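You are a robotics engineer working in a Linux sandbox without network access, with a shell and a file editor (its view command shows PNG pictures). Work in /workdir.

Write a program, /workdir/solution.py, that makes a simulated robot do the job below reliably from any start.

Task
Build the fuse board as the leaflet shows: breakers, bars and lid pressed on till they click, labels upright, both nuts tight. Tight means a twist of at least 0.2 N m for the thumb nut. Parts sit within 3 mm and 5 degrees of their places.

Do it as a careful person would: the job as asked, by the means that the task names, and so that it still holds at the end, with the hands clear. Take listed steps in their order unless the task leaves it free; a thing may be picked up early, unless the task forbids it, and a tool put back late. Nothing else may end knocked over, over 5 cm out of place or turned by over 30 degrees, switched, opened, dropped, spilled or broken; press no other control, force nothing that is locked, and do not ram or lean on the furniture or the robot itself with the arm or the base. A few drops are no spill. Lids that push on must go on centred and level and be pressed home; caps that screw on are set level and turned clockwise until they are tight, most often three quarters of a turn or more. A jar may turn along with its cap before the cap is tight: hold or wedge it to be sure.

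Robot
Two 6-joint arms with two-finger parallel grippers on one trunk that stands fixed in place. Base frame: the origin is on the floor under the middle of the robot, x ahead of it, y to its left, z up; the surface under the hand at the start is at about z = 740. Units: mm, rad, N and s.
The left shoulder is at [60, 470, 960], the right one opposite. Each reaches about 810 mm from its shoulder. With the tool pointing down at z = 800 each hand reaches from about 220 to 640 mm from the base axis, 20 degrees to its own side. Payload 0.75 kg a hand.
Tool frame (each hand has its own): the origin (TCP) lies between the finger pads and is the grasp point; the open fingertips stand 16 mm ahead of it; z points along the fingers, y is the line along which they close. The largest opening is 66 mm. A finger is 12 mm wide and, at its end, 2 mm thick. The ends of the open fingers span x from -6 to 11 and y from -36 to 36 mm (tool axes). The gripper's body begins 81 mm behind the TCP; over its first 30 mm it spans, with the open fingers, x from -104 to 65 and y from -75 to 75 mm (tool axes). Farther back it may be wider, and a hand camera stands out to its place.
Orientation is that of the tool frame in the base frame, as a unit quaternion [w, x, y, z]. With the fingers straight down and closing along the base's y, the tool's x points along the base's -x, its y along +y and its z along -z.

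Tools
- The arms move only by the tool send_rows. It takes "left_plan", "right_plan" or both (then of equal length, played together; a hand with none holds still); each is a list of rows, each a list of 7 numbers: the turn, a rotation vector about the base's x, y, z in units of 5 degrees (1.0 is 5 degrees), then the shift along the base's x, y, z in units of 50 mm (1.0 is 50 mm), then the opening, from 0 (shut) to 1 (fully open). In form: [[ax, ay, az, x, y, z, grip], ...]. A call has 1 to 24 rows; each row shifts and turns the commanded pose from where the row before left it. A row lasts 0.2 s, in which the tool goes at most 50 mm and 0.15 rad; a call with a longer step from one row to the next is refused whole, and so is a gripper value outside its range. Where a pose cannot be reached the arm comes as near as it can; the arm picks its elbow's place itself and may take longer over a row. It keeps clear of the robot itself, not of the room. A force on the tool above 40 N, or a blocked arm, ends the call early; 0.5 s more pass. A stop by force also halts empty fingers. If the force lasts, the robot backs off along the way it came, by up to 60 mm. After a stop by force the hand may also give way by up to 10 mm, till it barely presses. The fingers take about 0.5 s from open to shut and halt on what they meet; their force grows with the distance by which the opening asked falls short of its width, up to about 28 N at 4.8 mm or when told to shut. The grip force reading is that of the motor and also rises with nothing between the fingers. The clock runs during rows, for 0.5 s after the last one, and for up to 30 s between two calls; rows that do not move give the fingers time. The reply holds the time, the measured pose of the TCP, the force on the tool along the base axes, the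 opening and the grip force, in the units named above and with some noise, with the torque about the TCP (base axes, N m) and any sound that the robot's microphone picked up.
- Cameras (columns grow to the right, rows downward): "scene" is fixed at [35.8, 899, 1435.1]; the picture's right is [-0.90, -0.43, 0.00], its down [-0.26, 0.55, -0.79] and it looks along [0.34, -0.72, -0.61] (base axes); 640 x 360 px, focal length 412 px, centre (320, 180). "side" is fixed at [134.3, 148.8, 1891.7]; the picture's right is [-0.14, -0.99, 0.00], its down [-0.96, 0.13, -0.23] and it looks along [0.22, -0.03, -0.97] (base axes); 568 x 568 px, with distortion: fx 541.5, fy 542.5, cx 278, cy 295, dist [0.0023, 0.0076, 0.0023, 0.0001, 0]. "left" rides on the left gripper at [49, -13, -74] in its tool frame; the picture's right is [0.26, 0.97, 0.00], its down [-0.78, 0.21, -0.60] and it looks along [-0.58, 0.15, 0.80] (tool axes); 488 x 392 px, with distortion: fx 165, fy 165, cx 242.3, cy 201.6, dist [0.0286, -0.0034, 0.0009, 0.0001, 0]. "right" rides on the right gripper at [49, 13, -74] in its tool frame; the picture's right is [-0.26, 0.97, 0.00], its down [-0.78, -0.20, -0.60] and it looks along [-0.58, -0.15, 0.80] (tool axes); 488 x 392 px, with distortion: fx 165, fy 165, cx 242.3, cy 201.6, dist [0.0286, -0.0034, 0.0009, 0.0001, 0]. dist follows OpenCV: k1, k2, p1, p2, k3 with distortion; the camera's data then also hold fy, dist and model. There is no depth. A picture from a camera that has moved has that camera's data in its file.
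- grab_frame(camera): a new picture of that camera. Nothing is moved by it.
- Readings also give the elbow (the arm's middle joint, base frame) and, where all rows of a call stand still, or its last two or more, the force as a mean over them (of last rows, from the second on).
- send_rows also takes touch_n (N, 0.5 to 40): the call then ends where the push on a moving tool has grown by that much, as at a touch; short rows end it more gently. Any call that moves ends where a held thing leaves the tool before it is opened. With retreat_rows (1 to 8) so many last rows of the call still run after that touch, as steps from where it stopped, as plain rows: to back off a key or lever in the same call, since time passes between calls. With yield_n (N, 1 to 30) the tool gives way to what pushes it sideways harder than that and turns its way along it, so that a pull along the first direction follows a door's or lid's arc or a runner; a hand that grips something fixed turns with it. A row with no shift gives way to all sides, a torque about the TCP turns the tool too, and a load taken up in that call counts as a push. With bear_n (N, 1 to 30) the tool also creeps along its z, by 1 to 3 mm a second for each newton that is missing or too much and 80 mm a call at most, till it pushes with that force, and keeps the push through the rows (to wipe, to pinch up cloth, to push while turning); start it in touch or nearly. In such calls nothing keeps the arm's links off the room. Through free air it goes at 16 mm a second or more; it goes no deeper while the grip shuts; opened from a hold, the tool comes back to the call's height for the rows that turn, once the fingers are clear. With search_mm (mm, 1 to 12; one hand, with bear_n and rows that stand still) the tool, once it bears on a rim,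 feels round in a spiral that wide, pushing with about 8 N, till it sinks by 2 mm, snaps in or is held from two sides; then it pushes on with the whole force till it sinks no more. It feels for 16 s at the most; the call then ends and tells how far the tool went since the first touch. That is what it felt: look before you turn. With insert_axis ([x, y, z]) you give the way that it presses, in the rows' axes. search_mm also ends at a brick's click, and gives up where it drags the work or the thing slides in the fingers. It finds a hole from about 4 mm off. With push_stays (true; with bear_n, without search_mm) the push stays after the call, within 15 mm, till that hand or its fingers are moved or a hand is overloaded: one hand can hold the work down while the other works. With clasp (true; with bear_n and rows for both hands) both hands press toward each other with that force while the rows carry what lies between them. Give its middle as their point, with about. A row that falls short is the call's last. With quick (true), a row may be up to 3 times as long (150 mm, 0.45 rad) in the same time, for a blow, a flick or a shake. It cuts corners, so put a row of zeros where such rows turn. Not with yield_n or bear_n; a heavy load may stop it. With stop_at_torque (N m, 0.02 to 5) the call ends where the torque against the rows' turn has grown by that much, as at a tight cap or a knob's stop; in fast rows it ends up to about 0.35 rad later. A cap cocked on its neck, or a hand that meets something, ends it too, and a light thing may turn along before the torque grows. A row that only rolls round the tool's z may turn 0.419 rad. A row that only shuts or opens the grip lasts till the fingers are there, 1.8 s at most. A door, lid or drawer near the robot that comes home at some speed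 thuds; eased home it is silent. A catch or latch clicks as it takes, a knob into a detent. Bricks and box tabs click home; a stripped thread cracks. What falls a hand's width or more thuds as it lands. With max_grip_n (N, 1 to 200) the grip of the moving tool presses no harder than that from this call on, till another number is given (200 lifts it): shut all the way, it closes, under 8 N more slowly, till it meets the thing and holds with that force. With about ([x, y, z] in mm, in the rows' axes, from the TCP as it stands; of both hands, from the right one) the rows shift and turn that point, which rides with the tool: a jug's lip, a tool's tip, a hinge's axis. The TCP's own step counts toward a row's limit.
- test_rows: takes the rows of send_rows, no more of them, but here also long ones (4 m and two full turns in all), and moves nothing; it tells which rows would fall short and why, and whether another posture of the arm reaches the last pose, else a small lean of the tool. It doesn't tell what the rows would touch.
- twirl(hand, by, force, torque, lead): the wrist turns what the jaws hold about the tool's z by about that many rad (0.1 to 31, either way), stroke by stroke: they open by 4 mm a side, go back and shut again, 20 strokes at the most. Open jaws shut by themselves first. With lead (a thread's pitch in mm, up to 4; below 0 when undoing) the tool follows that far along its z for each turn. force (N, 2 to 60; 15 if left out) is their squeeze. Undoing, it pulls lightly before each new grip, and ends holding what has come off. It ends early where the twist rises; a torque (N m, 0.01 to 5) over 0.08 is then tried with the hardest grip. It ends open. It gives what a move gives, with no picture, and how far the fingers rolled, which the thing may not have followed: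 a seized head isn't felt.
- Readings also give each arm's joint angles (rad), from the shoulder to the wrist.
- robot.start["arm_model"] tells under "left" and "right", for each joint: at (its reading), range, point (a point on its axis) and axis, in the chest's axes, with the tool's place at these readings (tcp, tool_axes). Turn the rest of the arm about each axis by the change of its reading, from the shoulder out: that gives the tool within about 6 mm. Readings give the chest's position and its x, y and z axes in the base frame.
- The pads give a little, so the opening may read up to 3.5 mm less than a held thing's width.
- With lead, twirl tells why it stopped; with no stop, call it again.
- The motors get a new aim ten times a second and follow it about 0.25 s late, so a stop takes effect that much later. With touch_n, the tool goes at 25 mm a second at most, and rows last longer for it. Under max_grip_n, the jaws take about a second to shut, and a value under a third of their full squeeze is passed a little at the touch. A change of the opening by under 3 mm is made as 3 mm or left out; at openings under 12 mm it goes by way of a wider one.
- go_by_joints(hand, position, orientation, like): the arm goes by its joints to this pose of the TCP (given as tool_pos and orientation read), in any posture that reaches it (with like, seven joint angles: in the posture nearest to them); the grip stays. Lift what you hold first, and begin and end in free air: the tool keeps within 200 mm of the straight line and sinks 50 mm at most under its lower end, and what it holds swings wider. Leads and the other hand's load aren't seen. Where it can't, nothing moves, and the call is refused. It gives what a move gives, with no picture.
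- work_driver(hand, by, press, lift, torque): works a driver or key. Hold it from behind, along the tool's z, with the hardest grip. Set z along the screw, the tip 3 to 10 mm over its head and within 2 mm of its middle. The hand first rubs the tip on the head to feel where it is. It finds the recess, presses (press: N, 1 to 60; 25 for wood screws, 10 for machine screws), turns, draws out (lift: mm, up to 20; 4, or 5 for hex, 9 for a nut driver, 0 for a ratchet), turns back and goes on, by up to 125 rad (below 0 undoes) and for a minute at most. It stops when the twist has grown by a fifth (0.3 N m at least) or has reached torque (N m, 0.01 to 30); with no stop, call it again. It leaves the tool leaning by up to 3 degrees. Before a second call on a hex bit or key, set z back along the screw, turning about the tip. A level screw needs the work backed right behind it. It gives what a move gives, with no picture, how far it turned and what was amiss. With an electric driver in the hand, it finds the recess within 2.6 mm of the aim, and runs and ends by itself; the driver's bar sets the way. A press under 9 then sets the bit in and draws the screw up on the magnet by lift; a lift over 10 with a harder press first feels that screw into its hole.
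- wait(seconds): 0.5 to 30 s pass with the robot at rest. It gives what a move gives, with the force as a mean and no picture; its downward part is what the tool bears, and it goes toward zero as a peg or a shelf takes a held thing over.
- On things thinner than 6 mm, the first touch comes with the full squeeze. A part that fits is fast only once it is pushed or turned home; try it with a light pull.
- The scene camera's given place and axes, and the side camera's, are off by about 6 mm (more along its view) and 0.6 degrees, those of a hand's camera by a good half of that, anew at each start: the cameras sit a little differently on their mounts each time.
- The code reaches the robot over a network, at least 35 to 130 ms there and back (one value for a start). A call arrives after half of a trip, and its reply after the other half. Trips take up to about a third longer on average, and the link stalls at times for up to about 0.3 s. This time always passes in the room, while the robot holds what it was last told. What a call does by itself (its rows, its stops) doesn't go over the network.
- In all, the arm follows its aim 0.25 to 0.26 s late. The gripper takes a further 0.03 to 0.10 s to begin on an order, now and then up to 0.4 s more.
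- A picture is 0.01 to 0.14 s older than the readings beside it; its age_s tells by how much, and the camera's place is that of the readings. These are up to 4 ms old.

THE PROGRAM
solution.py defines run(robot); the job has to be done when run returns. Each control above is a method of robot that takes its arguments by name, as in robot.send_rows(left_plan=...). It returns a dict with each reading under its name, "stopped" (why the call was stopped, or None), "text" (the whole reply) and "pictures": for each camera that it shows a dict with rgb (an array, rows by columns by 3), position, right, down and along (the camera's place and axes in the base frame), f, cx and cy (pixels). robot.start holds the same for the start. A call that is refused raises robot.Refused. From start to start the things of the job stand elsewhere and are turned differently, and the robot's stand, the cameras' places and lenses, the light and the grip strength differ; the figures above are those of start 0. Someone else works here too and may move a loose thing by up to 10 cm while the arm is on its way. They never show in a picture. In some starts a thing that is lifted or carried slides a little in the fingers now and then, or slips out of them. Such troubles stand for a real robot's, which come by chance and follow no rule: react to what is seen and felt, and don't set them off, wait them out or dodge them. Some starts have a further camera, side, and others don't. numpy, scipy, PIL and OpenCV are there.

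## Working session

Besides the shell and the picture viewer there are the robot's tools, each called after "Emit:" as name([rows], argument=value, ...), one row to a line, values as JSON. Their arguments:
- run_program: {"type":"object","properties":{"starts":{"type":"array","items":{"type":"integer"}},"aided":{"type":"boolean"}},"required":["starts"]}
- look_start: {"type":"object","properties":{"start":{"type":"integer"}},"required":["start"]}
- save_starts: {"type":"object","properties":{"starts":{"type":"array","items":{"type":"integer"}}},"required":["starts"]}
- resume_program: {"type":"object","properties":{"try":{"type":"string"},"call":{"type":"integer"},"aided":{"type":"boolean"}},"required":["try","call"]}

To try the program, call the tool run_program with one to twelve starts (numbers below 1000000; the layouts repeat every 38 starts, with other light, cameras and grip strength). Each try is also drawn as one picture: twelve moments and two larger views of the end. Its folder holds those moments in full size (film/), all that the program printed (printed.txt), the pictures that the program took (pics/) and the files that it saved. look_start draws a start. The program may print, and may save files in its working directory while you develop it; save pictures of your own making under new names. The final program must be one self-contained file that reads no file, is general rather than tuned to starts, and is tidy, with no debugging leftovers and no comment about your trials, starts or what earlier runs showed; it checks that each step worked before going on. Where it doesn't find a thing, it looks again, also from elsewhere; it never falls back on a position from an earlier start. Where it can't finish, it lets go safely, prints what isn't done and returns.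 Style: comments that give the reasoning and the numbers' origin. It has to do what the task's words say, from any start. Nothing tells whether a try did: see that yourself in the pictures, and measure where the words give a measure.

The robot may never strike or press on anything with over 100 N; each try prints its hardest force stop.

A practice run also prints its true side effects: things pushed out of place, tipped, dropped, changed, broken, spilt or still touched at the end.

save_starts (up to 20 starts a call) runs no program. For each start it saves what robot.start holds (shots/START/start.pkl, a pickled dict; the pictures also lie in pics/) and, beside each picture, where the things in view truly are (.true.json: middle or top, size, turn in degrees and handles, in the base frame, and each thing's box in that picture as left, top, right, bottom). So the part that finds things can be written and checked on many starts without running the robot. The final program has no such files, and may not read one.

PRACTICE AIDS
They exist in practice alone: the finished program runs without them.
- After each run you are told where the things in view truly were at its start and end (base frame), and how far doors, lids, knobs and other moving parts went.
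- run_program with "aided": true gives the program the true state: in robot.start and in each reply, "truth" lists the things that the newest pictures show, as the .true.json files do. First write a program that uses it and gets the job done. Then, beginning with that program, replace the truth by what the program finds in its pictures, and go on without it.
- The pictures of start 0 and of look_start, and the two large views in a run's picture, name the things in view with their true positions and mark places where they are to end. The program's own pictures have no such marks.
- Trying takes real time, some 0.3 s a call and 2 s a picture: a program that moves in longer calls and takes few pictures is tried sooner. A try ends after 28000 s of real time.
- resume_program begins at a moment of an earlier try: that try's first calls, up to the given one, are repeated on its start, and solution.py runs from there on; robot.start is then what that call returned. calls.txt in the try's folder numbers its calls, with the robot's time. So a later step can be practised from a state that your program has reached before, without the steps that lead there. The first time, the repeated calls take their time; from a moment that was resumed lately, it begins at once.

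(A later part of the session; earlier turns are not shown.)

```bash
cd /workdir; p(){ awk -v a=$2 -v b=$3 '$1>=a && $1<=b' runs/019_start$1/out.txt | cut -c1-190; echo; }; grep ' base' runs/019_start208/out.txt | tr '|' '\n' | grep lid; p 208 730 776; grep ' base' runs/019_start215/out.txt | tr '|' '\n' | grep lid; p 215 778 868
```

```text
 lid [-184, 261, 12] t0
 730     line err [-0.8  0.7 -1.7] 
 730 !! The nut is down after 6.3 turns, twisted by 0.23 N m.
 730 == lid t 1326 wall 2399 wait 2256 pics 130
 730  pick lid left cost 10 at [-184.7  261.4   12.3] tilt 0 w 57 pad [ 0.  0. 14.] lean 23 > 22 to [-1.8  1.1 64.5] True
 733    look l fixed 0.68 hand [ 0.7 -0.4 -0.3] lid 34/49 moved [0.1 1.6 0. ][-0.   0.  -0.1] 
 734     line err [-1.2  0.7 -0.2] 
 735     line err [ 1.8 -1.2  2.2] 
 736     line err [0.1 0.  0.5] 
 737     holds 57.0 32.9
 739    look l fixed 0.79 hand [-0.1  0.9  0.6] lid 72/78 moved [-0.   1.1  0.8][ 0.1 -0.3  0.5]  part [-0.5  1.5 35. ][ 0.3 -0.2  0.9]
 739     hold [-0.2 -0.1 -0.3][ 0.5 -0.2 -0.2]  
 740     line err [-0.8  0.6 -1.2]  part [-0.9  0.7 13.9][ 0.1  0.3 -0. ]
 741    look l fixed 0.79 hand [-0.  -0.1 -0. ] lid 76/86 moved [ 0.  -0.4  0. ][ 0.  -0.2  0.1]  part [-0.9  0.2 13.9][0.1 0.1 0. ]
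 741     hold [ 0.3 -0.   0.1][ 0.2 -0.   0. ]  
 742     line err [ 0.2  0.2 -1.4]  part [0.2 0.2 8.7][0.1 0.3 0. ]
 743     line err [ 1.9 -0.1  7. ]  part [ 2.1 -0.2  6. ][-0.4 -0.3  0.3]
 744     press 12 F [16.1, -10.2, 16.0] z 90.9  part [ 1.8 -0.1  6. ][-0.5 -0.3  0.4]
 745     press 20 F [13.6, -7.3, 18.2] z 90.9  part [1.3 0.3 6. ][-0.5 -0.1  0.6]
 746     press 28 F [15.0, -8.9, 21.6] z 88.7  part [0.3 1.3 3.7][-0.2  0.2  0.1]
 747    >> ['stopped in row 4 (left hand): the force on the tool passed its limit at 40 N (the readings are from after the stop); the commanded']
 748     line err [-0.9  1.4 -7.4]  part [-0.9  2.4 26.1][0.1 0.6 0.3]
 749     sync l [ 1.  -0.4  5.9]
 751    look l fixed 0.80 hand [0.1 0.2 0.1] lid 73/79 moved [0.2 0.7 0.4][-1.1 -0.1 -0.2]  part [-1.   1.3 33.8][-1.   0.1 -0.2]
 751     hold [-0.4 -0.  -0.5][-0.   1.   0.2]  
 752     line err [-0.2  0.1  0.2]  part [-0.2  0.1 15.3][-0.3  0.   0.2]
 753    look l fixed 0.79 hand [-0.1 -0.2  0.1] lid 74/86 moved [-0.1 -0.5  0.2][-0.1 -0.2 -0. ]  part [-0.3 -0.4 15.5][-0.4 -0.1  0.1]
 753     hold [ 0.3 -0.   0.1][0.2 0.1 0.1]  
 754     line err [-1.   0.  -0.5]  part [-1.1 -0.   9.6][-0.1  0.3 -0. ]
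 755     line err [ 0.1 -0.2 -0.4]  part [ 0.1 -0.1  7.7][ 0.2 -0.1  0.1]
 756     line err [ 0.1 -1.1  3.6]  part [ 0.2 -1.2  2.6][ 0.1 -0.6  0.2]
 757     press 5 F [-6.4, 4.1, 4.8] z 87.4  part [-0.4 -0.9  2.7][-0.1 -0.4 -0.3]
 758    look l fixed 0.79 hand [ 0.1 -0.2  0.1] lid 76/90 moved [ 0.1  0.4 -0. ][-0.   0.4 -0. ]  part [-0.3 -0.6  2.7][-0.1  0.  -0.3]
 758     hold [-0.5  0.  -0.1][-0.4 -0.1 -0. ]  
 761     line err [-0.9  0.4 -0.6] 
 761   inserted False
 762    look l fixed 0.82 hand [ 0.1  0.6 -0. ] lid 103/120 moved [ 0.3 -0.7 -0.2][ 0.4  0.1 -0. ] 
 762     take lid False [140.6 -46.7   9.3] share 0.41 of 1 tilt 9 gain 6141/5723 [-2.4  9.3 -0.6][0.4 7.2 1.9]
 762     take lid False [139.7 -51.7   9.2] share 0.43 of 1 tilt 5 gain 6086/6327 [-0.7 11.2 -0.1][-5.9 -0.3 -4.1]
 762     take lid False [140.9 -47.6   9. ] share 0.41 of 1 tilt 11 gain 6106/5625 [-2.1  8.8 -0.6][3.3 7.7 2.2]
 762     take lid False [136.6 -13.3  17.7] share 0.42 of 1 tilt 16 gain 5123/6492 [2.6 7.5 0.6][-10.7  -3.8 -11.3]
 762     take lid True [138.5 -44.2  10.8] share 0.42 of 1 tilt 10 gain 6005/6257 [-3.2 11.8 -1.4][-10.7   1.9  -7.4]
 764    look l fixed 0.70 hand [ 0.1 -0.2  1. ] lid 2/30 moved [-0.2  1.5  1. ][-6.  -2.3 -2.1] 
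 766     sync l [ 0.1 -0.  -0. ]
 767    look l fixed 0.66 hand [-0.9 -0.3 -0.8] lid 12/115 moved [ 2.2 -3.6 -2.7][-2.5 -1.4 -1.4] 
 767   lies_in False [142.8 -46.9 -65.4][-18.6  -1.3  -1.2]
 767   make_room
 767   revisit
 769    look l fixed 0.67 hand [ 0.3  0.6 -0.7] lid 13/92 moved [ 0.7 -1.1  4.3][ 3.2 -4.4 -1.9] 
 769     take lid False [143.7 -19.9   7.9] share 0.42 of 1 tilt 22 gain 5031/5495 [ 2.5 27.6 -5.5][-2.1 -8.3 -0.1]
 769     take lid False [135.3  45.4  24.5] share 0.46 of 1 tilt 34 gain 5044/5550 [  3.9 -24.4  12.8][-33.    9.8 -30.6]
 769     take lid False [133.2  38.6  22. ] share 0.44 of 1 tilt 29 gain 6186/5700 [  3.4 -29.8   7. ][-18.8  24.6 -23.5]
 769     take lid False [141.6  30.3  11.8] share 0.41 of 1 tilt 2 gain 6465/6323 [ 0.3 -0.9 -0.1][-0.9 -2.1 -0.3]
 769     take lid False [141.5  31.8  12.8] share 0.43 of 1 tilt 6 gain 6389/6541 [0.  1.4 0.4][-5.8 -1.4 -2.4]
 769     take lid True [138.8  30.5  10.4] share 0.43 of 1 tilt 11 gain 6601/5716 [-1.6 -0.  -3.1][-2.1 10.4 -1.5]
 769 !! lid: the lid is not where it was
 769   recover
 769   make_room
 769   revisit
 771    look l fixed 0.74 hand [-0.1  0.3  0.4] lid 19/110 moved [-2.5  0.6  2.3][-1.4  0.6 -0.8] 
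 771     take lid False [136.3  61.6  12.6] share 0.41 of 1 tilt 17 gain 5400/5187 [ 0.  30.5 -0.2][-9.1  4.5 -6.3]
 771     take lid False [144.2 172.6  13.8] share 0.43 of 1 tilt 13 gain 6695/8003 [ 3.6 -4.8 -1. ][-5.8 -4.7 -4.2]
 771     take lid False [140.7 123.4  13.8] share 0.40 of 1 tilt 5 gain 5887/6842 [ -0.5 -29.3   3.8][-8.1 -0.1 -3.1]
 771     take lid False [156.4 229.5   4. ] share 0.41 of 1 tilt 0 gain 7413/5998 [ -1.5 -25.7   0. ][0.  0.  1.6]
 771     take lid False [143.  171.4  11.7] share 0.42 of 1 tilt 7 gain 6330/7850 [ 0.8  1.6 -0.7][-4.4 -4.1 -2.4]
 771     take lid True [156.5 229.7   4. ] share 0.41 of 1 tilt 0 gain 7419/6119 [ -4.2 -30.8   0. ][-0.   0.   4.1]
 771 !! lid: the lid is not where it was
 771   recover
 771   make_room
 771   revisit
 773    look l fixed 0.56 hand [-0.6 -1.4 -1.1] lid 25/125 moved [-1.3  0.6  0.4][ 3.3 -0.3 -0.8] 
 773     take lid True [151.6 205.6   2.7] share 0.45 of 1 tilt 3 gain 5835/5698 [ -3.6 -24.6  -1.7][ 0.2 -0.1 -1.1]
 773 !! lid: the lid is not where it was
 773   recover
 773   make_room
 773   revisit
 775    look l fixed 0.63 hand [-0.2  0.9  1. ] lid 32/102 moved [-3.1 -1.6 -0. ][-1.9 -1.4 -0.6] 
 775     take lid True [146.1 190.4   1.9] share 0.52 of 1 tilt 7 gain 6561/5426 [ -2.4 -13.6  -0.8][-5.8  7.  -2.8]
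 775 !! lid: the lid is not where it was
 775   recover
 775   make_room
 775   revisit

 lid [-167, 319, 12] t0
 778     line err [-0.2  2.   1.1] 
 778 !! The nut is down after 6.3 turns, twisted by 0.30 N m.
 778 == lid t 1350 wall 2527 wait 2372 pics 140
 778  pick lid left cost 9 at [-167.9  319.8   12.3] tilt 1 w 57 pad [ 0.  0. 14.] lean 22 > 22 to [-0.3  1.6 64.5] True
 781    look l fixed 0.58 hand [ 1.6  0.3 -0.2] lid 31/48 moved [ 0.1 -0.1 -0. ][-0.  0. -0.] 
 782     line err [0.1 0.1 1. ] 
 783     line err [-0.4 -0.5  0.9] 
 784     holds 57.2 32.7
 786    look l fixed 0.81 hand [-1.5 -0.6  1.3] lid 60/73 moved [-1.5 -1.   0.8][-0.4 -0.2  0.1]  part [-2.1 -0.6 35.7][-0.  -0.1  0.1]
 786     hold [ 0.2 -0.1  0.6][0.2 0.2 0. ]  
 787     line err [-0.7 -0.3 -2.5]  part [-0.7 -0.3 12.6][-0.2 -0.1  0.2]
 788    look l fixed 0.82 hand [ 0.2  0.3 -0.2] lid 61/88 moved [ 0.2 -0.4 -0.2][0.3 0.3 0.1]  part [-0.5 -0.7 12.4][0.1 0.2 0.3]
 788     hold [0.7 0.  0.3][-0.2 -0.3 -0.1]  
 789     line err [ 0.4 -0.4  0.4]  part [ 0.5 -0.4 10.5][0.2 0.1 0.3]
 790     line err [ 1.3 -0.2  7. ]  part [ 1.4 -0.3  6.1][-0.1 -0.3  0.4]
 791     press 12 F [-2.8, 1.8, 11.6] z 90.0  part [-0.1  0.6  3.7][-0.1  0.3  0.3]
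 792     press 20 F [-1.0, 0.7, 18.0] z 89.8  part [-0.2  0.8  3.5][-0.1  0.3  0.2]
 793     press 28 F [5.4, -3.6, 22.7] z 89.2  part [-0.2  1.1  2.9][-0.   0.2  0.2]
 794    >> ['stopped in row 4 (left hand): the force on the tool passed its limit at 40 N (the readings are from after the stop); the commanded']
 795     line err [-1.   1.3 -7.7]  part [-1.8  2.5 25.3][0.4 0.9 0.6]
 796     sync l [ 1.7 -1.   8. ]
 798    look l fixed 0.82 hand [ 0.  -0.1 -0. ] lid 61/74 moved [ 0.1  0.8 -0.6][ 0.  -0.1  0.1]  part [-0.2  1.  35.8][-0.2  0.2  0.5]
 798     hold [-1.  -0.1  0.2][ 0.1 -0.1 -0.1]  
 799     line err [-0.4  0.  -1.2]  part [-0.4  0.  13.9][0.  0.  0.1]
 800    look l fixed 0.82 hand [-0.2 -0.1 -0. ] lid 62/87 moved [-0.1 -1.8 -0.3][-0.2  0.2 -0. ]  part [-0.5 -1.8 13.7][-0.2  0.2  0.1]
 800     hold [ 1.5 -0.   0.8][-0.2  0.3 -0.1]  
 801     line err [-0.1  0.7 -0.7]  part [-0.1  0.7  9.4][-0.2  0.2 -0.1]
 802     line err [ 1.5 -0.7  6. ]  part [ 1.6 -0.7  5. ][-0.6 -0.1  0.2]
 803     press 5 F [1.2, 0.2, 6.0] z 91.9  part [ 0.9 -0.3  4.9][-0.6  0.2  0.6]
 804    look l fixed 0.81 hand [0.  0.2 0.2] lid 60/86 moved [0.  0.2 0.5][ 1.3  0.1 -0. ]  part [ 0.9 -0.2  5.4][0.6 0.3 0.6]
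 804     hold [ 0.3  0.  -0.2][-0.1 -1.2  0. ]  
 805     line err [-1.   0.4 -1.5]  part [-0.5 -0.2 13.6][0.1 0.1 0.1]
 806    look l fixed 0.82 hand [-0.3 -0.1 -0.7] lid 56/87 moved [-0.3 -0.1 -1.1][ 0.3 -0.  -0. ]  part [-0.6 -0.3 12.5][0.3 0.1 0. ]
 806     hold [-0.1 -0.   0.4][ 0.1 -0.3 -0. ]  
 807     line err [-0.5  0.5 -1.3]  part [-0.1 -0.1  8.8][-0.1  0.2  0. ]
 808     line err [ 0.9 -0.2  5.1]  part [ 1.4 -0.9  4.2][-0.6  0.2  0.1]
 809     press 5 F [13.4, -6.7, 11.2] z 91.1  part [ 1.3 -0.9  4.2][-0.5 -0.   0.3]
 810    look l fixed 0.81 hand [-0.2  0.1  0.8] lid 55/84 moved [-0.1  0.3  1.1][ 1.4 -0.1 -0. ]  part [ 1.1 -0.5  5.4][ 0.9 -0.1  0.3]
 810     hold [ 0.1  0.  -0.4][-0.  -1.5  0. ]  
 811     line err [ 0.1  1.  -2.8]  part [-0.5  2.  12.2][0.3 0.2 0.3]
 812    look l fixed 0.82 hand [ 0.2 -0.2 -0.3] lid 63/87 moved [0.1 0.2 0.6][-0.8  0.2 -0.1]  part [-0.3  2.2 12.8][-0.5  0.4  0.2]
 812     hold [-0.   0.1 -0.9][-0.2  0.8  0.1]  
 813     line err [-1.4  0.3 -1.2]  part [-2.   1.3  8.9][0.  0.4 0.3]
 814     line err [ 1.4 -0.8  1. ]  part [0.9 0.2 9.1][ 0.1 -0.3  0.1]
 815     line err [ 0.9 -0.6  7.1]  part [0.3 0.3 6.2][-0.4 -0.4  0. ]
 816     press 5 F [-9.7, 6.4, 5.4] z 91.3  part [-0.5  0.4  5.7][-0.3  0.1  0.5]
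 817    look l fixed 0.81 hand [0.1 0.2 0.3] lid 65/85 moved [0.1 0.4 0.5][0.1 0.  0. ]  part [-0.5  0.7  6.2][-0.2  0.1  0.5]
 817     hold [-0.1  0.  -0.2][-0.1 -0.1  0. ]  
 818     line err [-0.5  0.  -2.4]  part [-1.2 -1.  12.7][-0.1  0.4  0.1]
 819    look l fixed 0.83 hand [-0.1 -0.3 -0.4] lid 66/90 moved [-0.   1.3 -1.4][1.  0.  0.1]  part [-1.2  0.3 11.3][0.9 0.4 0.2]
 819     hold [-1.8 -0.1  0.2][ 0.1 -1.  -0.2]  
 820     line err [-0.1 -0.1  1.1]  part [-0.7 -1.  11.2][ 0.1 -0.   0.1]
 821     line err [ 0.7 -0.3  3.1]  part [ 0.1 -1.4  2.2][-0.4 -0.3  0.3]
 822     press 5 F [-3.8, 0.7, 5.2] z 87.6  part [-1.  -1.1  1.4][-0.3 -0.   0.3]
 823    look l fixed 0.80 hand [-0.2  0.   0.4] lid 58/86 moved [-0.1  1.2  0.4][ 0.8 -0.  -0.1]  part [-1.1  0.2  1.7][ 0.5 -0.1  0.2]
 823     hold [-1.1 -0.  -0.5][-0.  -0.8  0.1]  
 826     line err [1.2 0.2 1.1] 
 826   inserted False
 827    look l fixed 0.86 hand [-0.1  0.1 -0.4] lid 101/120 moved [ 0.3 -0.4 -0. ][-0.1 -0.2 -0.1] 
 827     take lid True [-1.6 17.5 76.7] share 0.68 of 1 tilt 0 gain 1158/6733 [ 0.1 17.6 -0. ][-0.  -0.1  0. ]
 829    look l fixed 0.72 hand [ 0.5  0.6 -0.3] lid 54/121 moved [ 3.9 -0.9 -4.9][-0.7  4.1 -0.6] 
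 831    look l fixed 0.74 hand [-0.3 -0.1  0.1] lid 34/97 moved [-0.  -0.1  0.1][-0.2 -0.1  0. ] 
 831   lies_in False [ 3.1 16.2 -2.7][-0.6  3.8 -0.5]
 831  pick lid left cost 12 at [ 2.3 16.5 71.8] tilt 4 w 57 pad [ 0.  0. 14.] lean 23 > 22 to [-0.7  0.3 64.5] True
 833    look l fixed 0.68 hand [ 0.4 -0.5  0.3] lid 23/89 moved [ 0.  -0.2 -1. ][-0.3 -0.5 -1.4] 
 833     take lid False [139.4 -16.1  18.7] share 0.46 of 1 tilt 3 gain 4706/3853 [ 7.1 -9.2  5.7][ 0.1  1.1 -1.1]
 833     take lid False [134.2  15.8  18.3] share 0.47 of 1 tilt 7 gain 4769/3727 [ 10.  -18.8   1.1][10.3  1.9 11.3]
 833     take lid False [143.9 -10.3  11.4] share 0.45 of 1 tilt 5 gain 5207/4138 [ 4.9 10.5  6.8][-2.7 -3.9  2.8]
 833     take lid False [133.4 -16.5  22.8] share 0.45 of 1 tilt 3 gain 4616/3725 [ 5.1 -9.6  5.3][ 1.1 -2.4 -0.8]
 833     take lid True [141.5 -15.4  16.6] share 0.47 of 1 tilt 3 gain 4719/3890 [ 7.4 -9.2  4.5][ 0.1  3.  -1.2]
 833 !! lid: the lid is not where it was
 833   recover
 833   make_room
 833   revisit
 835    look l fixed 0.68 hand [ 0.3 -0.2 -0.2] lid 20/135 moved [-0.1 -6.8  2.2][18.9  2.8  6.2] 
 835     take lid False [133.1  -0.6  36.2] share 0.42 of 1 tilt 35 gain 5841/5000 [-8.4 21.7 17.4][14.5  2.6  5.7]
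 835     take lid False [140.9  30.6   4. ] share 0.40 of 1 tilt 0 gain 8726/6436 [-6.8 23.1 -0. ][0.1 0.1 2.2]
 835     take lid False [142.4  21.8  15.3] share 0.41 of 1 tilt 8 gain 8122/6669 [-1.3 -5.1 -4. ][9.4 2.3 3.4]
 835     take lid False [139.5  23.4  15.6] share 0.42 of 1 tilt 18 gain 7922/6036 [-4.5  3.6  3.9][17.1  3.8  7.8]
 835     take lid False [134.7  22.6   9.1] share 0.42 of 1 tilt 16 gain 8190/5786 [  0.4 -24.4  -4.4][ 5.6 14.9  6.9]
 835     take lid True [141.6  26.8  15.6] share 0.41 of 1 tilt 3 gain 8410/6915 [-2.7  0.1 -2.9][-1.3  5.   1.2]
 835 !! lid: the lid is not where it was
 835   recover
 835   make_room
 835   revisit
 837    look l fixed 0.70 hand [-0.5 -0.5 -0.4] lid 18/126 moved [-0.3 -3.4  0.1][ 3.5  1.5 -1.4] 
 837     take lid False [144.9   5.4  17.7] share 0.44 of 1 tilt 21 gain 6327/4639 [  3.5 -18.    1.9][18.5 -5.6  6.5]
 837     take lid False [134.5   3.8  12. ] share 0.42 of 1 tilt 16 gain 7173/5314 [-5.1  4.8 -3.2][-15.9   9.8  -3.4]
 837     take lid False [137.2  13.9  23.5] share 0.51 of 1 tilt 13 gain 7231/5817 [ 7.9 15.5  9.4][ -5.7  15.2 -11.3]
 837     take lid False [136.8  13.8  24. ] share 0.51 of 1 tilt 14 gain 7221/5818 [  5.6 -10.7  11.3][-1.   9.7 -6.8]
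 837     take lid False [131.5   7.6  17.5] share 0.41 of 1 tilt 9 gain 7299/5302 [-4.9 10.  -4.2][-4.2  9.2  2. ]
 837     take lid True [134.2  11.1  11.7] share 0.41 of 1 tilt 9 gain 7449/5271 [-4.8 13.8 -4. ][-8.2  7.6 -0.4]
 837 !! lid: the lid is not where it was
 837   recover
 837   make_room
 837   revisit
 839    look l fixed 0.63 hand [-0.1 -0.1 -0.1] lid 10/130 moved [-2.6 -1.3 -4.2][1.6 7.1 3.4] 
 839     take lid False [129.6   7.7   6.1] share 0.40 of 1 tilt 16 gain 5920/5616 [-2.  -2.1 -1.5][-0.5  3.4  1.3]
 839     take lid False [150.7 132.8   4. ] share 0.39 of 1 tilt 0 gain 8094/7319 [-0.3 26.7  0. ][-0.  -0.   3.5]
 839     take lid False [147.5 145.1  15.1] share 0.39 of 1 tilt 9 gain 8075/8039 [-2.  23.8  0.8][-3.7 -7.5 -3.3]
 839     take lid False [143.4 143.9  13.8] share 0.39 of 1 tilt 21 gain 8403/8135 [2.6 0.4 1.1][ -0.7 -18.1  -2.6]
 839     take lid False [152.6 110.    4. ] share 0.40 of 1 tilt 0 gain 8277/6796 [1.4 0.  0. ][-0.  0.  3.]
 839     take lid False [138.  112.4  10.5] share 0.41 of 1 tilt 8 gain 8876/7580 [ -1.1 -30.7  -0.1][ 3.7 -0.9 -7.3]
 839 !! lid: the lid is not where it was
 839   recover
 839   make_room
 839   revisit
 841    look l fixed 0.75 hand [-0.1  0.   0.1] lid 7/73 moved [-2.5  0.8 -5.8][-0.2 -0.1  0.3] 
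 841     take lid False [141.4   4.7   9.5] share 0.42 of 1 tilt 18 gain 6607/4678 [12.3 -6.   7.7][ -9.7  -2.9 -19.8]
 841     take lid False [140.1  20.8  16.6] share 0.50 of 1 tilt 17 gain 6500/4701 [  2.  -13.1   3.9][-18.6   8.7 -19.5]
 841     take lid False [139.7  11.6  20. ] share 0.52 of 1 tilt 8 gain 6779/5448 [ 3.8 14.9  4.9][ 2.1  9.9 -6.7]
 841     take lid True [141.9  13.6  17.1] share 0.52 of 1 tilt 7 gain 6823/5464 [ 6.5 16.5  2.5][ 1.6  6.6 -6.7]
 841 !! lid: the lid is not where it was
 841   recover
 841   make_room
 841   revisit
 843    look l fixed 0.53 hand [ 0.3  0.5 -0. ] lid 26/130 moved [-7.4  2.7 -2.3][5.  0.1 2.5] 
 843     take lid False [135.8  46.8  16.1] share 0.43 of 1 tilt 2 gain 7330/6837 [ 1.4 30.5  1.3][-3.8 -4.9 -3.9]
 843     take lid False [132.4  64.3  20.2] share 0.40 of 1 tilt 23 gain 7108/6441 [ 3.6  4.9 -2.3][-19.   12.2 -17.3]
 843     take lid False [129.2  81.   16.5] share 0.40 of 1 tilt 12 gain 7235/5999 [ -2.4 -25.3   1.5][-13.3  12.7 -14.3]
 843     take lid False [137.4  60.8   4. ] share 0.41 of 1 tilt 0 gain 7772/6629 [-6.4  3.7  0. ][-0.  -0.  -2.4]
 843     take lid False [133.7  57.4  10.6] share 0.44 of 1 tilt 20 gain 7654/6402 [-1.1 -8.3 -2.5][-15.4  12.3 -11.3]
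 843     take lid True [132.8  58.7  12.3] share 0.43 of 1 tilt 16 gain 7718/6461 [ -2.1 -10.9  -1. ][-11.8  13.8  -8.1]
 843 !! lid: the lid is not where it was
 843   recover
 843   make_room
 843   revisit
 845    look l fixed 0.68 hand [-0.  -0.7 -0.6] lid 21/153 moved [-7.2  3.2  6.3][-15.9   4.8  -4.8] 
 845     take lid True [116.9  53.1  50.2] share 0.56 of 1 tilt 34 gain 6310/6013 [-8.8 -8.8 31.6][ 8.  11.4 -0.9]
 845 !! lid: the lid is not where it was
 845   recover
 845   make_room
 845   revisit
 847    look l fixed 0.66 hand [ 0.1 -0.4  0.1] lid 51/127 moved [ 1.  -1.  -0.9][-0.5 -4.6  0.3] 
 847 !! lid: no hand can bring the lid to its seat
 847   recover
 847   make_room
 847   revisit
 849    look l fixed 0.65 hand [ 0.3 -0.1  0.4] lid 43/116 moved [ 0.1 -2.5 -3. ][ 1.6 -4.8  1.1] 
 849     take lid True [119.9  56.9  40.6] share 0.54 of 1 tilt 24 gain 6604/5884 [ 1.8  7.3 -5.7][ 0.7 -2.6  0.5]
 849 !! lid: the lid is not where it was
 849   recover
 849   make_room
 849   revisit
 851    look l fixed 0.64 hand [-0.3  0.6  0.1] lid 20/114 moved [ 0.9 -0.7 -1.4][3.8 4.9 1.6] 
 851     take lid False [118.3  64.1  37.9] share 0.44 of 1 tilt 28 gain 5645/5081 [-2.5  7.9 -1.3][ 3.4  4.7 -0. ]
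 851     take lid False [132.2 130.   19.3] share 0.41 of 1 tilt 11 gain 7635/6948 [-0.6 -1.3  2.9][-7.5 -4.8 -7.3]
 851     take lid False [129.   84.1  22.8] share 0.45 of 1 tilt 28 gain 6003/5882 [-0.8  8.3  0.1][-20.    1.9  -8.4]
 851     take lid False [139.5 126.1  18.1] share 0.41 of 1 tilt 5 gain 7286/6407 [-0.4  0.  -1.2][7.9 2.6 3.2]
 851     take lid False [139.6 125.5  17.5] share 0.40 of 1 tilt 6 gain 7492/6606 [-1.4  8.2  0.8][-1.4 -1.5 -0.3]
 851     take lid True [140.5 126.4  16.9] share 0.40 of 1 tilt 9 gain 7204/6343 [-0.5 -2.2 -0.1][ 8.9 -1.6  2.2]
 851 !! lid: the lid is not where it was
 851   recover
 851  pick lid left cost 17 at [140.5 126.4  16.9] tilt 9 w 57 pad [ 0. 50. 14.] lean 39 > 45 to [-1.1 -1.8 64.5] True
 853    look l fixed 0.63 hand [-0.9 -1.2  0.1] lid 9/117 moved [ 1.3  0.5 -6.2][-2.2 -8.6 -1.8] 
 853     take lid False [146.6 118.9   6.3] share 0.40 of 1 tilt 21 gain 5977/6295 [ 4.8 -8.  -4.4][-5.9 -7.4 -3.1]
 853     take lid False [146.9 177.6   4. ] share 0.38 of 1 tilt 0 gain 6415/5538 [-1.4 26.7  0. ][ 0.2  0.1 -0.6]
 853     take lid False [143.3 200.5   3.9] share 0.39 of 1 tilt 0 gain 6578/5736 [-2.6 11.3 -0.1][-0.1  0.1  0.5]
 853     take lid False [145.  208.3   4. ] share 0.39 of 1 tilt 0 gain 6667/5825 [-1.2 24.   0. ][0.1 0.  0.5]
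 853 !! lid: the lid is not where it was
 853   recover
 853   seek
 855    look l fixed 0.66 hand [0.3 0.4 0.4]  
 857    look l fixed 0.67 hand [-0.2 -0.  -0.7]  
 857     take lid False [144.4  78.5   4. ] share 0.39 of 1 tilt 0 gain 14136/12934 [ 1.7  1.8 -0. ][0. 0. 2.]
 857     take lid False [136.6  87.6  11.9] share 0.47 of 1 tilt 10 gain 14059/13551 [  1.5 -28.    0.4][-9.8  2.  -8.5]
 857     take lid False [144.5  84.2   3.9] share 0.39 of 1 tilt 0 gain 14085/12381 [ 1.6  1.1 -0.1][0.1 0.1 4.1]
 857     take lid False [145.4  80.9   4. ] share 0.39 of 1 tilt 0 gain 13963/12961 [ 2.4 -8.7 -0. ][-0.  -0.1  3.8]
 857     take lid False [143.8  84.6   3.9] share 0.39 of 1 tilt 0 gain 14142/12460 [ 0.8  1.3 -0.1][0.1 0.2 3.6]
 857     take lid False [152.9  82.8   3.9] share 0.40 of 1 tilt 0 gain 13167/11176 [  5.  -20.5  -0.1][ 0.  -0.   2.7]
 857   seek
 859    look l fixed 0.72 hand [0.2 0.4 0.5]  
 861    look l fixed 0.71 hand [ 0.1 -0.4 -0.7]  
 861     take lid False [134.8  90.8   3.9] share 0.42 of 1 tilt 0 gain 13914/11892 [-6.9 12.5 -0.1][-0.1 -0.  -4.5]
 861     take lid False [150.1 199.3   4. ] share 0.38 of 1 tilt 0 gain 12497/11071 [  3.4 -33.   -0. ][-0.2  0.1  2.7]
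 861     take lid False [133.8  71.    3.9] share 0.42 of 1 tilt 0 gain 14085/11981 [-7.3 -9.2 -0.1][-0.  -0.  -5.4]
 861     take lid False [156.1  25.1   4. ] share 0.40 of 1 tilt 0 gain 13193/9383 [ 6.9 34.6  0. ][ 0.4  0.1 -6.7]
 861     take lid False [149.5  34.7   4. ] share 0.39 of 1 tilt 0 gain 13379/10271 [  2.3 -25.3  -0. ][-0.1  0.2  2.1]
 861     take lid True [149.5 205.2   9.9] share 0.41 of 1 tilt 19 gain 12877/11986 [ 3.  12.7 -1.8][  1.4 -16.1  -0.3]
 861   make_room
 861   revisit
 863    look l fixed 0.62 hand [-0.1  1.1  0.3] lid 15/117 moved [ 1.3  2.7 -0.7][-0.6 -0.2 -2. ] 
 863     take lid False [154.6 210.2   9.2] share 0.42 of 1 tilt 19 gain 5029/5391 [ 3.7  2.3 -0. ][-0.1  0.  -1.3]
 863     take lid False [146.   33.4  10.1] share 0.40 of 1 tilt 32 gain 4150/7739 [  4.3 -29.8  -5.5][  3.4 -22.4  -1.6]
 863     take lid False [137.5 216.6  22.7] share 0.41 of 1 tilt 35 gain 3809/5619 [2.2 2.6 0.2][-14.7 -22.1  -6.4]
 863 !! lid: no hand can bring the lid to its seat
 863   recover
 863   make_room
 863   revisit
 865    look l fixed 0.60 hand [ 0.2 -0.4  0.1] lid 18/134 moved [-0.2 -0.1  1.4][ 1.2  2.  -0.4] 
 865     take lid False [157.6 218.7  10.9] share 0.44 of 1 tilt 17 gain 6916/5173 [ 7.  10.9  0.2][ 0.   0.1 -3.7]
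 865     take lid False [132.   42.9   9. ] share 0.42 of 1 tilt 7 gain 8601/8231 [-3.1 -0.1 -1.5][-6.3  0.9 -4.2]
 865     take lid False [121.4  92.4  64.2] share 0.42 of 1 tilt 10 gain 6555/8245 [ 1.4 -2.5  3. ][2.8 3.3 2.6]
 865     take lid False [131.8  42.9  11.9] share 0.42 of 1 tilt 5 gain 8544/8209 [-3.4 -4.  -1.2][-2.9  4.3 -2.6]
 865     take lid False [144.1 111.1  15.5] share 0.39 of 1 tilt 3 gain 7541/6746 [  9.1 -30.3   1.4][4.3 0.5 1.6]
 865     take lid False [132.6  54.4  14.4] share 0.39 of 1 tilt 5 gain 8454/8489 [-1.8  1.4  0.3][-3.4 -0.6 -1.2]
 865     take lid True [126.2  79.4  19.2] share 0.48 of 1 tilt 19 gain 8687/8634 [-6.2  4.  -4.1][-10.8  -0.9  -3.6]
 865 !! lid: the lid is not where it was
 865   recover
 865   make_room
 865   revisit
 867    look l fixed 0.75 hand [ 0.1 -0.7 -0.1] lid 45/159 moved [-5.8  0.4 17.8][-0.2 18.8 -4.9] 
 867     take lid True [116.8  67.1  54.3] share 0.57 of 1 tilt 30 gain 6543/6174 [ -3.5 -12.7  17.3][7.5 3.  1.1]
 867 !! lid: the lid is not where it was
 867   recover
 867   make_room
 867   revisit
```

```bash
cd /workdir; ./py dev/ovs.py 019_start208 745,753,762,764,767,769 2>&1 | tail -1; cp v/a.png v/b.png; ./py dev/ovs.py 019_start215 823,827,829,831,833,857; cat dev/ovs.py; for f in runs/01[89]_*/out.txt; do echo $f; awk '/== lid/{f=1} f&&/press|snap|stopped|inserted|thumb|lies_in|pick/' $f | cut -c1-140 | head -14; done
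```

```text
TypeError: 'NoneType' object is not subscriptable
"ovs.py run n1,n2.. [x0 y0 x1 y1] : sheet of overlays"
import sys,cv2,vw
r=sys.argv[1];ns=sys.argv[2].split(',');b=[int(a) for a in sys.argv[3:7]] or [0,0,976,784];w=b[2]-b[0]
cols=3 if len(ns)>4 else 2 if len(ns)>1 else 1
vw.sheet([cv2.imread('/workdir/runs/%s/ov/%04d.jpg'%(r,int(n)))[b[1]:b[3],b[0]:b[2],::-1] for n in ns],'a',cols,min(1470/cols/w,2.5),ns)
runs/018_start200/out.txt
 858  pick lid left cost 9 at [-184.4  391.2   12.7] tilt 1 w 57 pad [ 0.  0. 14.] lean 15 > 15 to [-1.3  1.4 64.2] True
 870     press 12 F [-1.0, 0.8, 8.5] z 87.6  part [-0.9 -0.5  2.5][-0.1  0.3  0.1]
 871    >> ['heard: snap']
 871     press 20 F [-0.8, -1.2, 16.6] z 86.6  part [-0.6 -1.   1.6][-0.3 -0.2  0. ]
 874   inserted True
runs/018_start201/out.txt
 623  pick lid left cost 15 at [-168.1  356.    11.4] tilt 1 w 57 pad [ 0.  0. 14.] lean 36 > 38 to [-1.9  0.8 64.3] True
 637     press 12 F [12.3, -9.3, 13.0] z 86.6  part [0.2 0.9 1.5][-0.4  0.  -0.2]
 638    >> ['heard: snap']
 638     press 20 F [20.0, -13.7, 18.7] z 86.1  part [-0.   1.1  1. ][-0.3  0.1 -0.2]
 641   inserted True
runs/018_start202/out.txt
 816  pick lid left cost 9 at [-167.   319.2   12.3] tilt 0 w 57 pad [ 0.  0. 14.] lean 23 > 23 to [-1.1  0.1 64.4] True
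 829     press 12 F [15.6, -8.6, 14.1] z 91.1  part [ 1.2 -1.   6.3][-0.7 -0.1  0.2]
 830     press 20 F [6.6, -5.1, 17.5] z 91.3  part [ 0.5 -0.4  6.5][-0.7  0.3  0.5]
 831     press 28 F [14.3, -10.0, 22.8] z 91.1  part [0.1 0.  6.3][-0.6  0.4  0.6]
 832    >> ['heard: snap']
 832     press 36 F [17.8, -13.1, 24.7] z 86.0  part [-1.7  1.7  1.1][-0.2  0.4  0.1]
 835   inserted True
 845    >> ['stopped in row 7 (left hand): the force on the tool passed its limit at 40 N (the readings are from after the stop); the comman
 848 !! mat: the left arm fell short: stopped in row 7 (left hand): the force on the tool passed its limit at 40 N (the readings are from af
runs/018_start203/out.txt
 983  pick lid left cost 9 at [-214.5  385.8   12.1] tilt 1 w 57 pad [ 0.  0. 14.] lean 15 > 15 to [-1.   1.9 64.4] True
 985  pick lid left cost 10 at [-213.7  365.9   11. ] tilt 11 w 57 pad [ 0.  0. 14.] lean 14 > 7 to [-1.   1.8 64.4] True
 987  pick lid left cost 10 at [-216.3  380.2    7.4] tilt 1 w 57 pad [ 0.  0. 14.] lean 30 > 30 to [-0.8  1.7 64.4] True
1000    >> ['heard: snap']
1000     press 12 F [-0.5, 0.5, 13.6] z 85.3  part [-0.1  0.7  1.7][-0.4  0.1  0.1]
1003   inserted True
runs/018_start204/out.txt
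 984  pick lid left cost 11 at [-220.6  423.9    4.9] tilt 14 w 57 pad [ 0.  0. 14.] lean 32 > 37 to [-2.4  2.4 65. ] True
 988  pick lid left cost 10 at [-218.5  398.2   11.6] tilt 10 w 57 pad [ 0.  0. 14.] lean 28 > 22 to [-2.6  1.5 65.1] True
1001     press 12 F [-6.1, 4.7, 12.6] z 90.3  part [-0.8 -0.2  6.5][-0.3  0.3  0.7]
1002     press 20 F [5.8, -2.7, 18.0] z 90.0  part [-1.1 -0.1  6.2][-0.2  0.4  0.6]
1003     press 28 F [13.2, -8.9, 26.8] z 89.9  part [-1.3  0.1  6.1][-0.2  0.4  0.6]
1004     press 36 F [8.3, -5.8, 31.8] z 89.8  part [-1.5  0.1  6. ][-0.3  0.4  0.5]
1011     press 12 F [9.9, -4.2, 14.6] z 89.8  part [ 1.1 -1.6  6.6][-0.6 -0.2  0.4]
1012     press 20 F [2.4, -1.5, 16.8] z 89.6  part [-0.3 -1.   6.4][-0.6  0.3  0.9]
1013     press 28 F [7.8, -4.3, 24.3] z 89.6  part [-0.8 -0.7  6.3][-0.5  0.4  0.8]
1014     press 36 F [9.7, -6.0, 30.0] z 89.5  part [-1.1 -0.6  6.2][-0.5  0.4  0.8]
1015    >> ['stopped in row 3 (left hand): the force on the tool passed its limit at 40 N (the readings are from after the stop); the comman
1025     press 5 F [0.2, 0.6, 8.2] z 89.2  part [1.5 0.3 6.5][-0.5 -0.3  0.1]
1032     press 5 F [-6.9, 4.1, 8.6] z 85.8  part [-0.3  0.1  3.1][-0.4  0.  -0.1]
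1035    >> ['heard: snap']
runs/018_start205/out.txt
runs/018_start206/out.txt
runs/018_start207/out.txt
runs/019_start208/out.txt
 730  pick lid left cost 10 at [-184.7  261.4   12.3] tilt 0 w 57 pad [ 0.  0. 14.] lean 23 > 22 to [-1.8  1.1 64.5] True
 744     press 12 F [16.1, -10.2, 16.0] z 90.9  part [ 1.8 -0.1  6. ][-0.5 -0.3  0.4]
 745     press 20 F [13.6, -7.3, 18.2] z 90.9  part [1.3 0.3 6. ][-0.5 -0.1  0.6]
 746     press 28 F [15.0, -8.9, 21.6] z 88.7  part [0.3 1.3 3.7][-0.2  0.2  0.1]
 747    >> ['stopped in row 4 (left hand): the force on the tool passed its limit at 40 N (the readings are from after the stop); the comman
 757     press 5 F [-6.4, 4.1, 4.8] z 87.4  part [-0.4 -0.9  2.7][-0.1 -0.4 -0.3]
 761   inserted False
 767   lies_in False [142.8 -46.9 -65.4][-18.6  -1.3  -1.2]
runs/019_start209/out.txt
 898  pick lid left cost 9 at [-170.2  385.7   10.8] tilt 0 w 57 pad [ 0.  0. 14.] lean 23 > 22 to [-2.   0.5 64.4] True
 911     press 12 F [-0.5, 0.7, 12.5] z 86.8  part [-0.4 -0.7  2. ][-0.5  0.2  0.1]
 912    >> ['heard: snap']
 912     press 20 F [19.8, -11.6, 20.0] z 85.7  part [-0.5 -1.2  0.9][-0.4  0.1  0.2]
 915   inserted True
runs/019_start210/out.txt
 796  pick lid left cost 9 at [-210.5  267.4   10.2] tilt 3 w 57 pad [ 0.  0. 14.] lean 23 > 23 to [-1.4  3.1 64.5] True
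 811     press 12 F [-1.5, -0.8, 11.3] z 90.8  part [ 0.1 -1.1  7.4][-0.8 -0.1 -0.2]
 812     press 20 F [-5.8, 2.6, 15.3] z 90.4  part [-1.2 -0.3  7. ][-0.4 -0.1 -0.4]
 813     press 28 F [11.5, -7.3, 21.7] z 89.3  part [-1.6  0.4  5.8][-0.2  0.1 -0.4]
 814     press 36 F [7.5, -5.8, 27.9] z 88.6  part [-2.1  0.7  5.1][-0.   0.1 -0.4]
 815    >> ['stopped in row 4 (left hand): the force on the tool passed its limit at 40 N (the readings are from after the stop); the comman
 824    >> ['heard: snap']
 824     press 5 F [-3.3, 3.2, 9.4] z 83.4  part [0.8 0.7 1.4][-0.4  0.1  0.5]
 827   inserted True
runs/019_start211/out.txt
 745  pick lid left cost 9 at [-208.5  323.    11.3] tilt 1 w 57 pad [ 0.  0. 14.] lean 23 > 23 to [-0.5  1.5 64.1] True
 758    >> ['heard: snap']
 758     press 12 F [-5.5, 4.0, 10.4] z 85.1  part [-0.1 -0.5  1.8][-0.4  0.   0.1]
 761   inserted True
runs/019_start212/out.txt
 790  pick lid left cost 9 at [-166.3  319.1   12.5] tilt 0 w 57 pad [ 0.  0. 14.] lean 22 > 22 to [-1.2  0.6 64.4] True
 803     press 12 F [4.1, -2.8, 14.5] z 88.0  part [0.6 0.2 1.3][-0.4 -0.2  0.2]
 804    >> ['heard: snap']
 804     press 20 F [2.0, -2.3, 17.7] z 87.3  part [0.1 0.5 0.6][-0.4 -0.1  0.2]
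 807   inserted True
runs/019_start213/out.txt
 701  pick lid left cost 10 at [-224.3  197.3   13. ] tilt 0 w 57 pad [ 0.  0. 14.] lean 23 > 22 to [-0.9  1.2 64.2] True
 715     press 12 F [17.3, -9.6, 15.3] z 91.2  part [ 2.2 -1.1  6.2][-0.7 -0.3  0.1]
 716     press 20 F [6.3, -3.0, 18.9] z 90.5  part [ 0.4 -0.   5.5][-0.5  0.5  0.6]
 717    >> ['heard: snap']
 717     press 28 F [2.1, -1.9, 19.3] z 86.2  part [-1.1  0.7  1.1][-0.   0.3 -0. ]
 720   inserted True
runs/019_start214/out.txt
runs/019_start215/out.txt
 778  pick lid left cost 9 at [-167.9  319.8   12.3] tilt 1 w 57 pad [ 0.  0. 14.] lean 22 > 22 to [-0.3  1.6 64.5] True
 791     press 12 F [-2.8, 1.8, 11.6] z 90.0  part [-0.1  0.6  3.7][-0.1  0.3  0.3]
 792     press 20 F [-1.0, 0.7, 18.0] z 89.8  part [-0.2  0.8  3.5][-0.1  0.3  0.2]
 793     press 28 F [5.4, -3.6, 22.7] z 89.2  part [-0.2  1.1  2.9][-0.   0.2  0.2]
 794    >> ['stopped in row 4 (left hand): the force on the tool passed its limit at 40 N (the readings are from after the stop); the comman
 803     press 5 F [1.2, 0.2, 6.0] z 91.9  part [ 0.9 -0.3  4.9][-0.6  0.2  0.6]
 809     press 5 F [13.4, -6.7, 11.2] z 91.1  part [ 1.3 -0.9  4.2][-0.5 -0.   0.3]
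 816     press 5 F [-9.7, 6.4, 5.4] z 91.3  part [-0.5  0.4  5.7][-0.3  0.1  0.5]
 822     press 5 F [-3.8, 0.7, 5.2] z 87.6  part [-1.  -1.1  1.4][-0.3 -0.   0.3]
 826   inserted False
 831   lies_in False [ 3.1 16.2 -2.7][-0.6  3.8 -0.5]
 831  pick lid left cost 12 at [ 2.3 16.5 71.8] tilt 4 w 57 pad [ 0.  0. 14.] lean 23 > 22 to [-0.7  0.3 64.5] True
 851  pick lid left cost 17 at [140.5 126.4  16.9] tilt 9 w 57 pad [ 0. 50. 14.] lean 39 > 45 to [-1.1 -1.8 64.5] True
```

```bash
cd /workdir; ./py dev/ovs.py 019_start208 741,758,762,764,767,769; cp v/a.png v/b.png; ./py dev/ovs.py 019_start215 823,827,829,831,833,857
```

```text
(no output)
```

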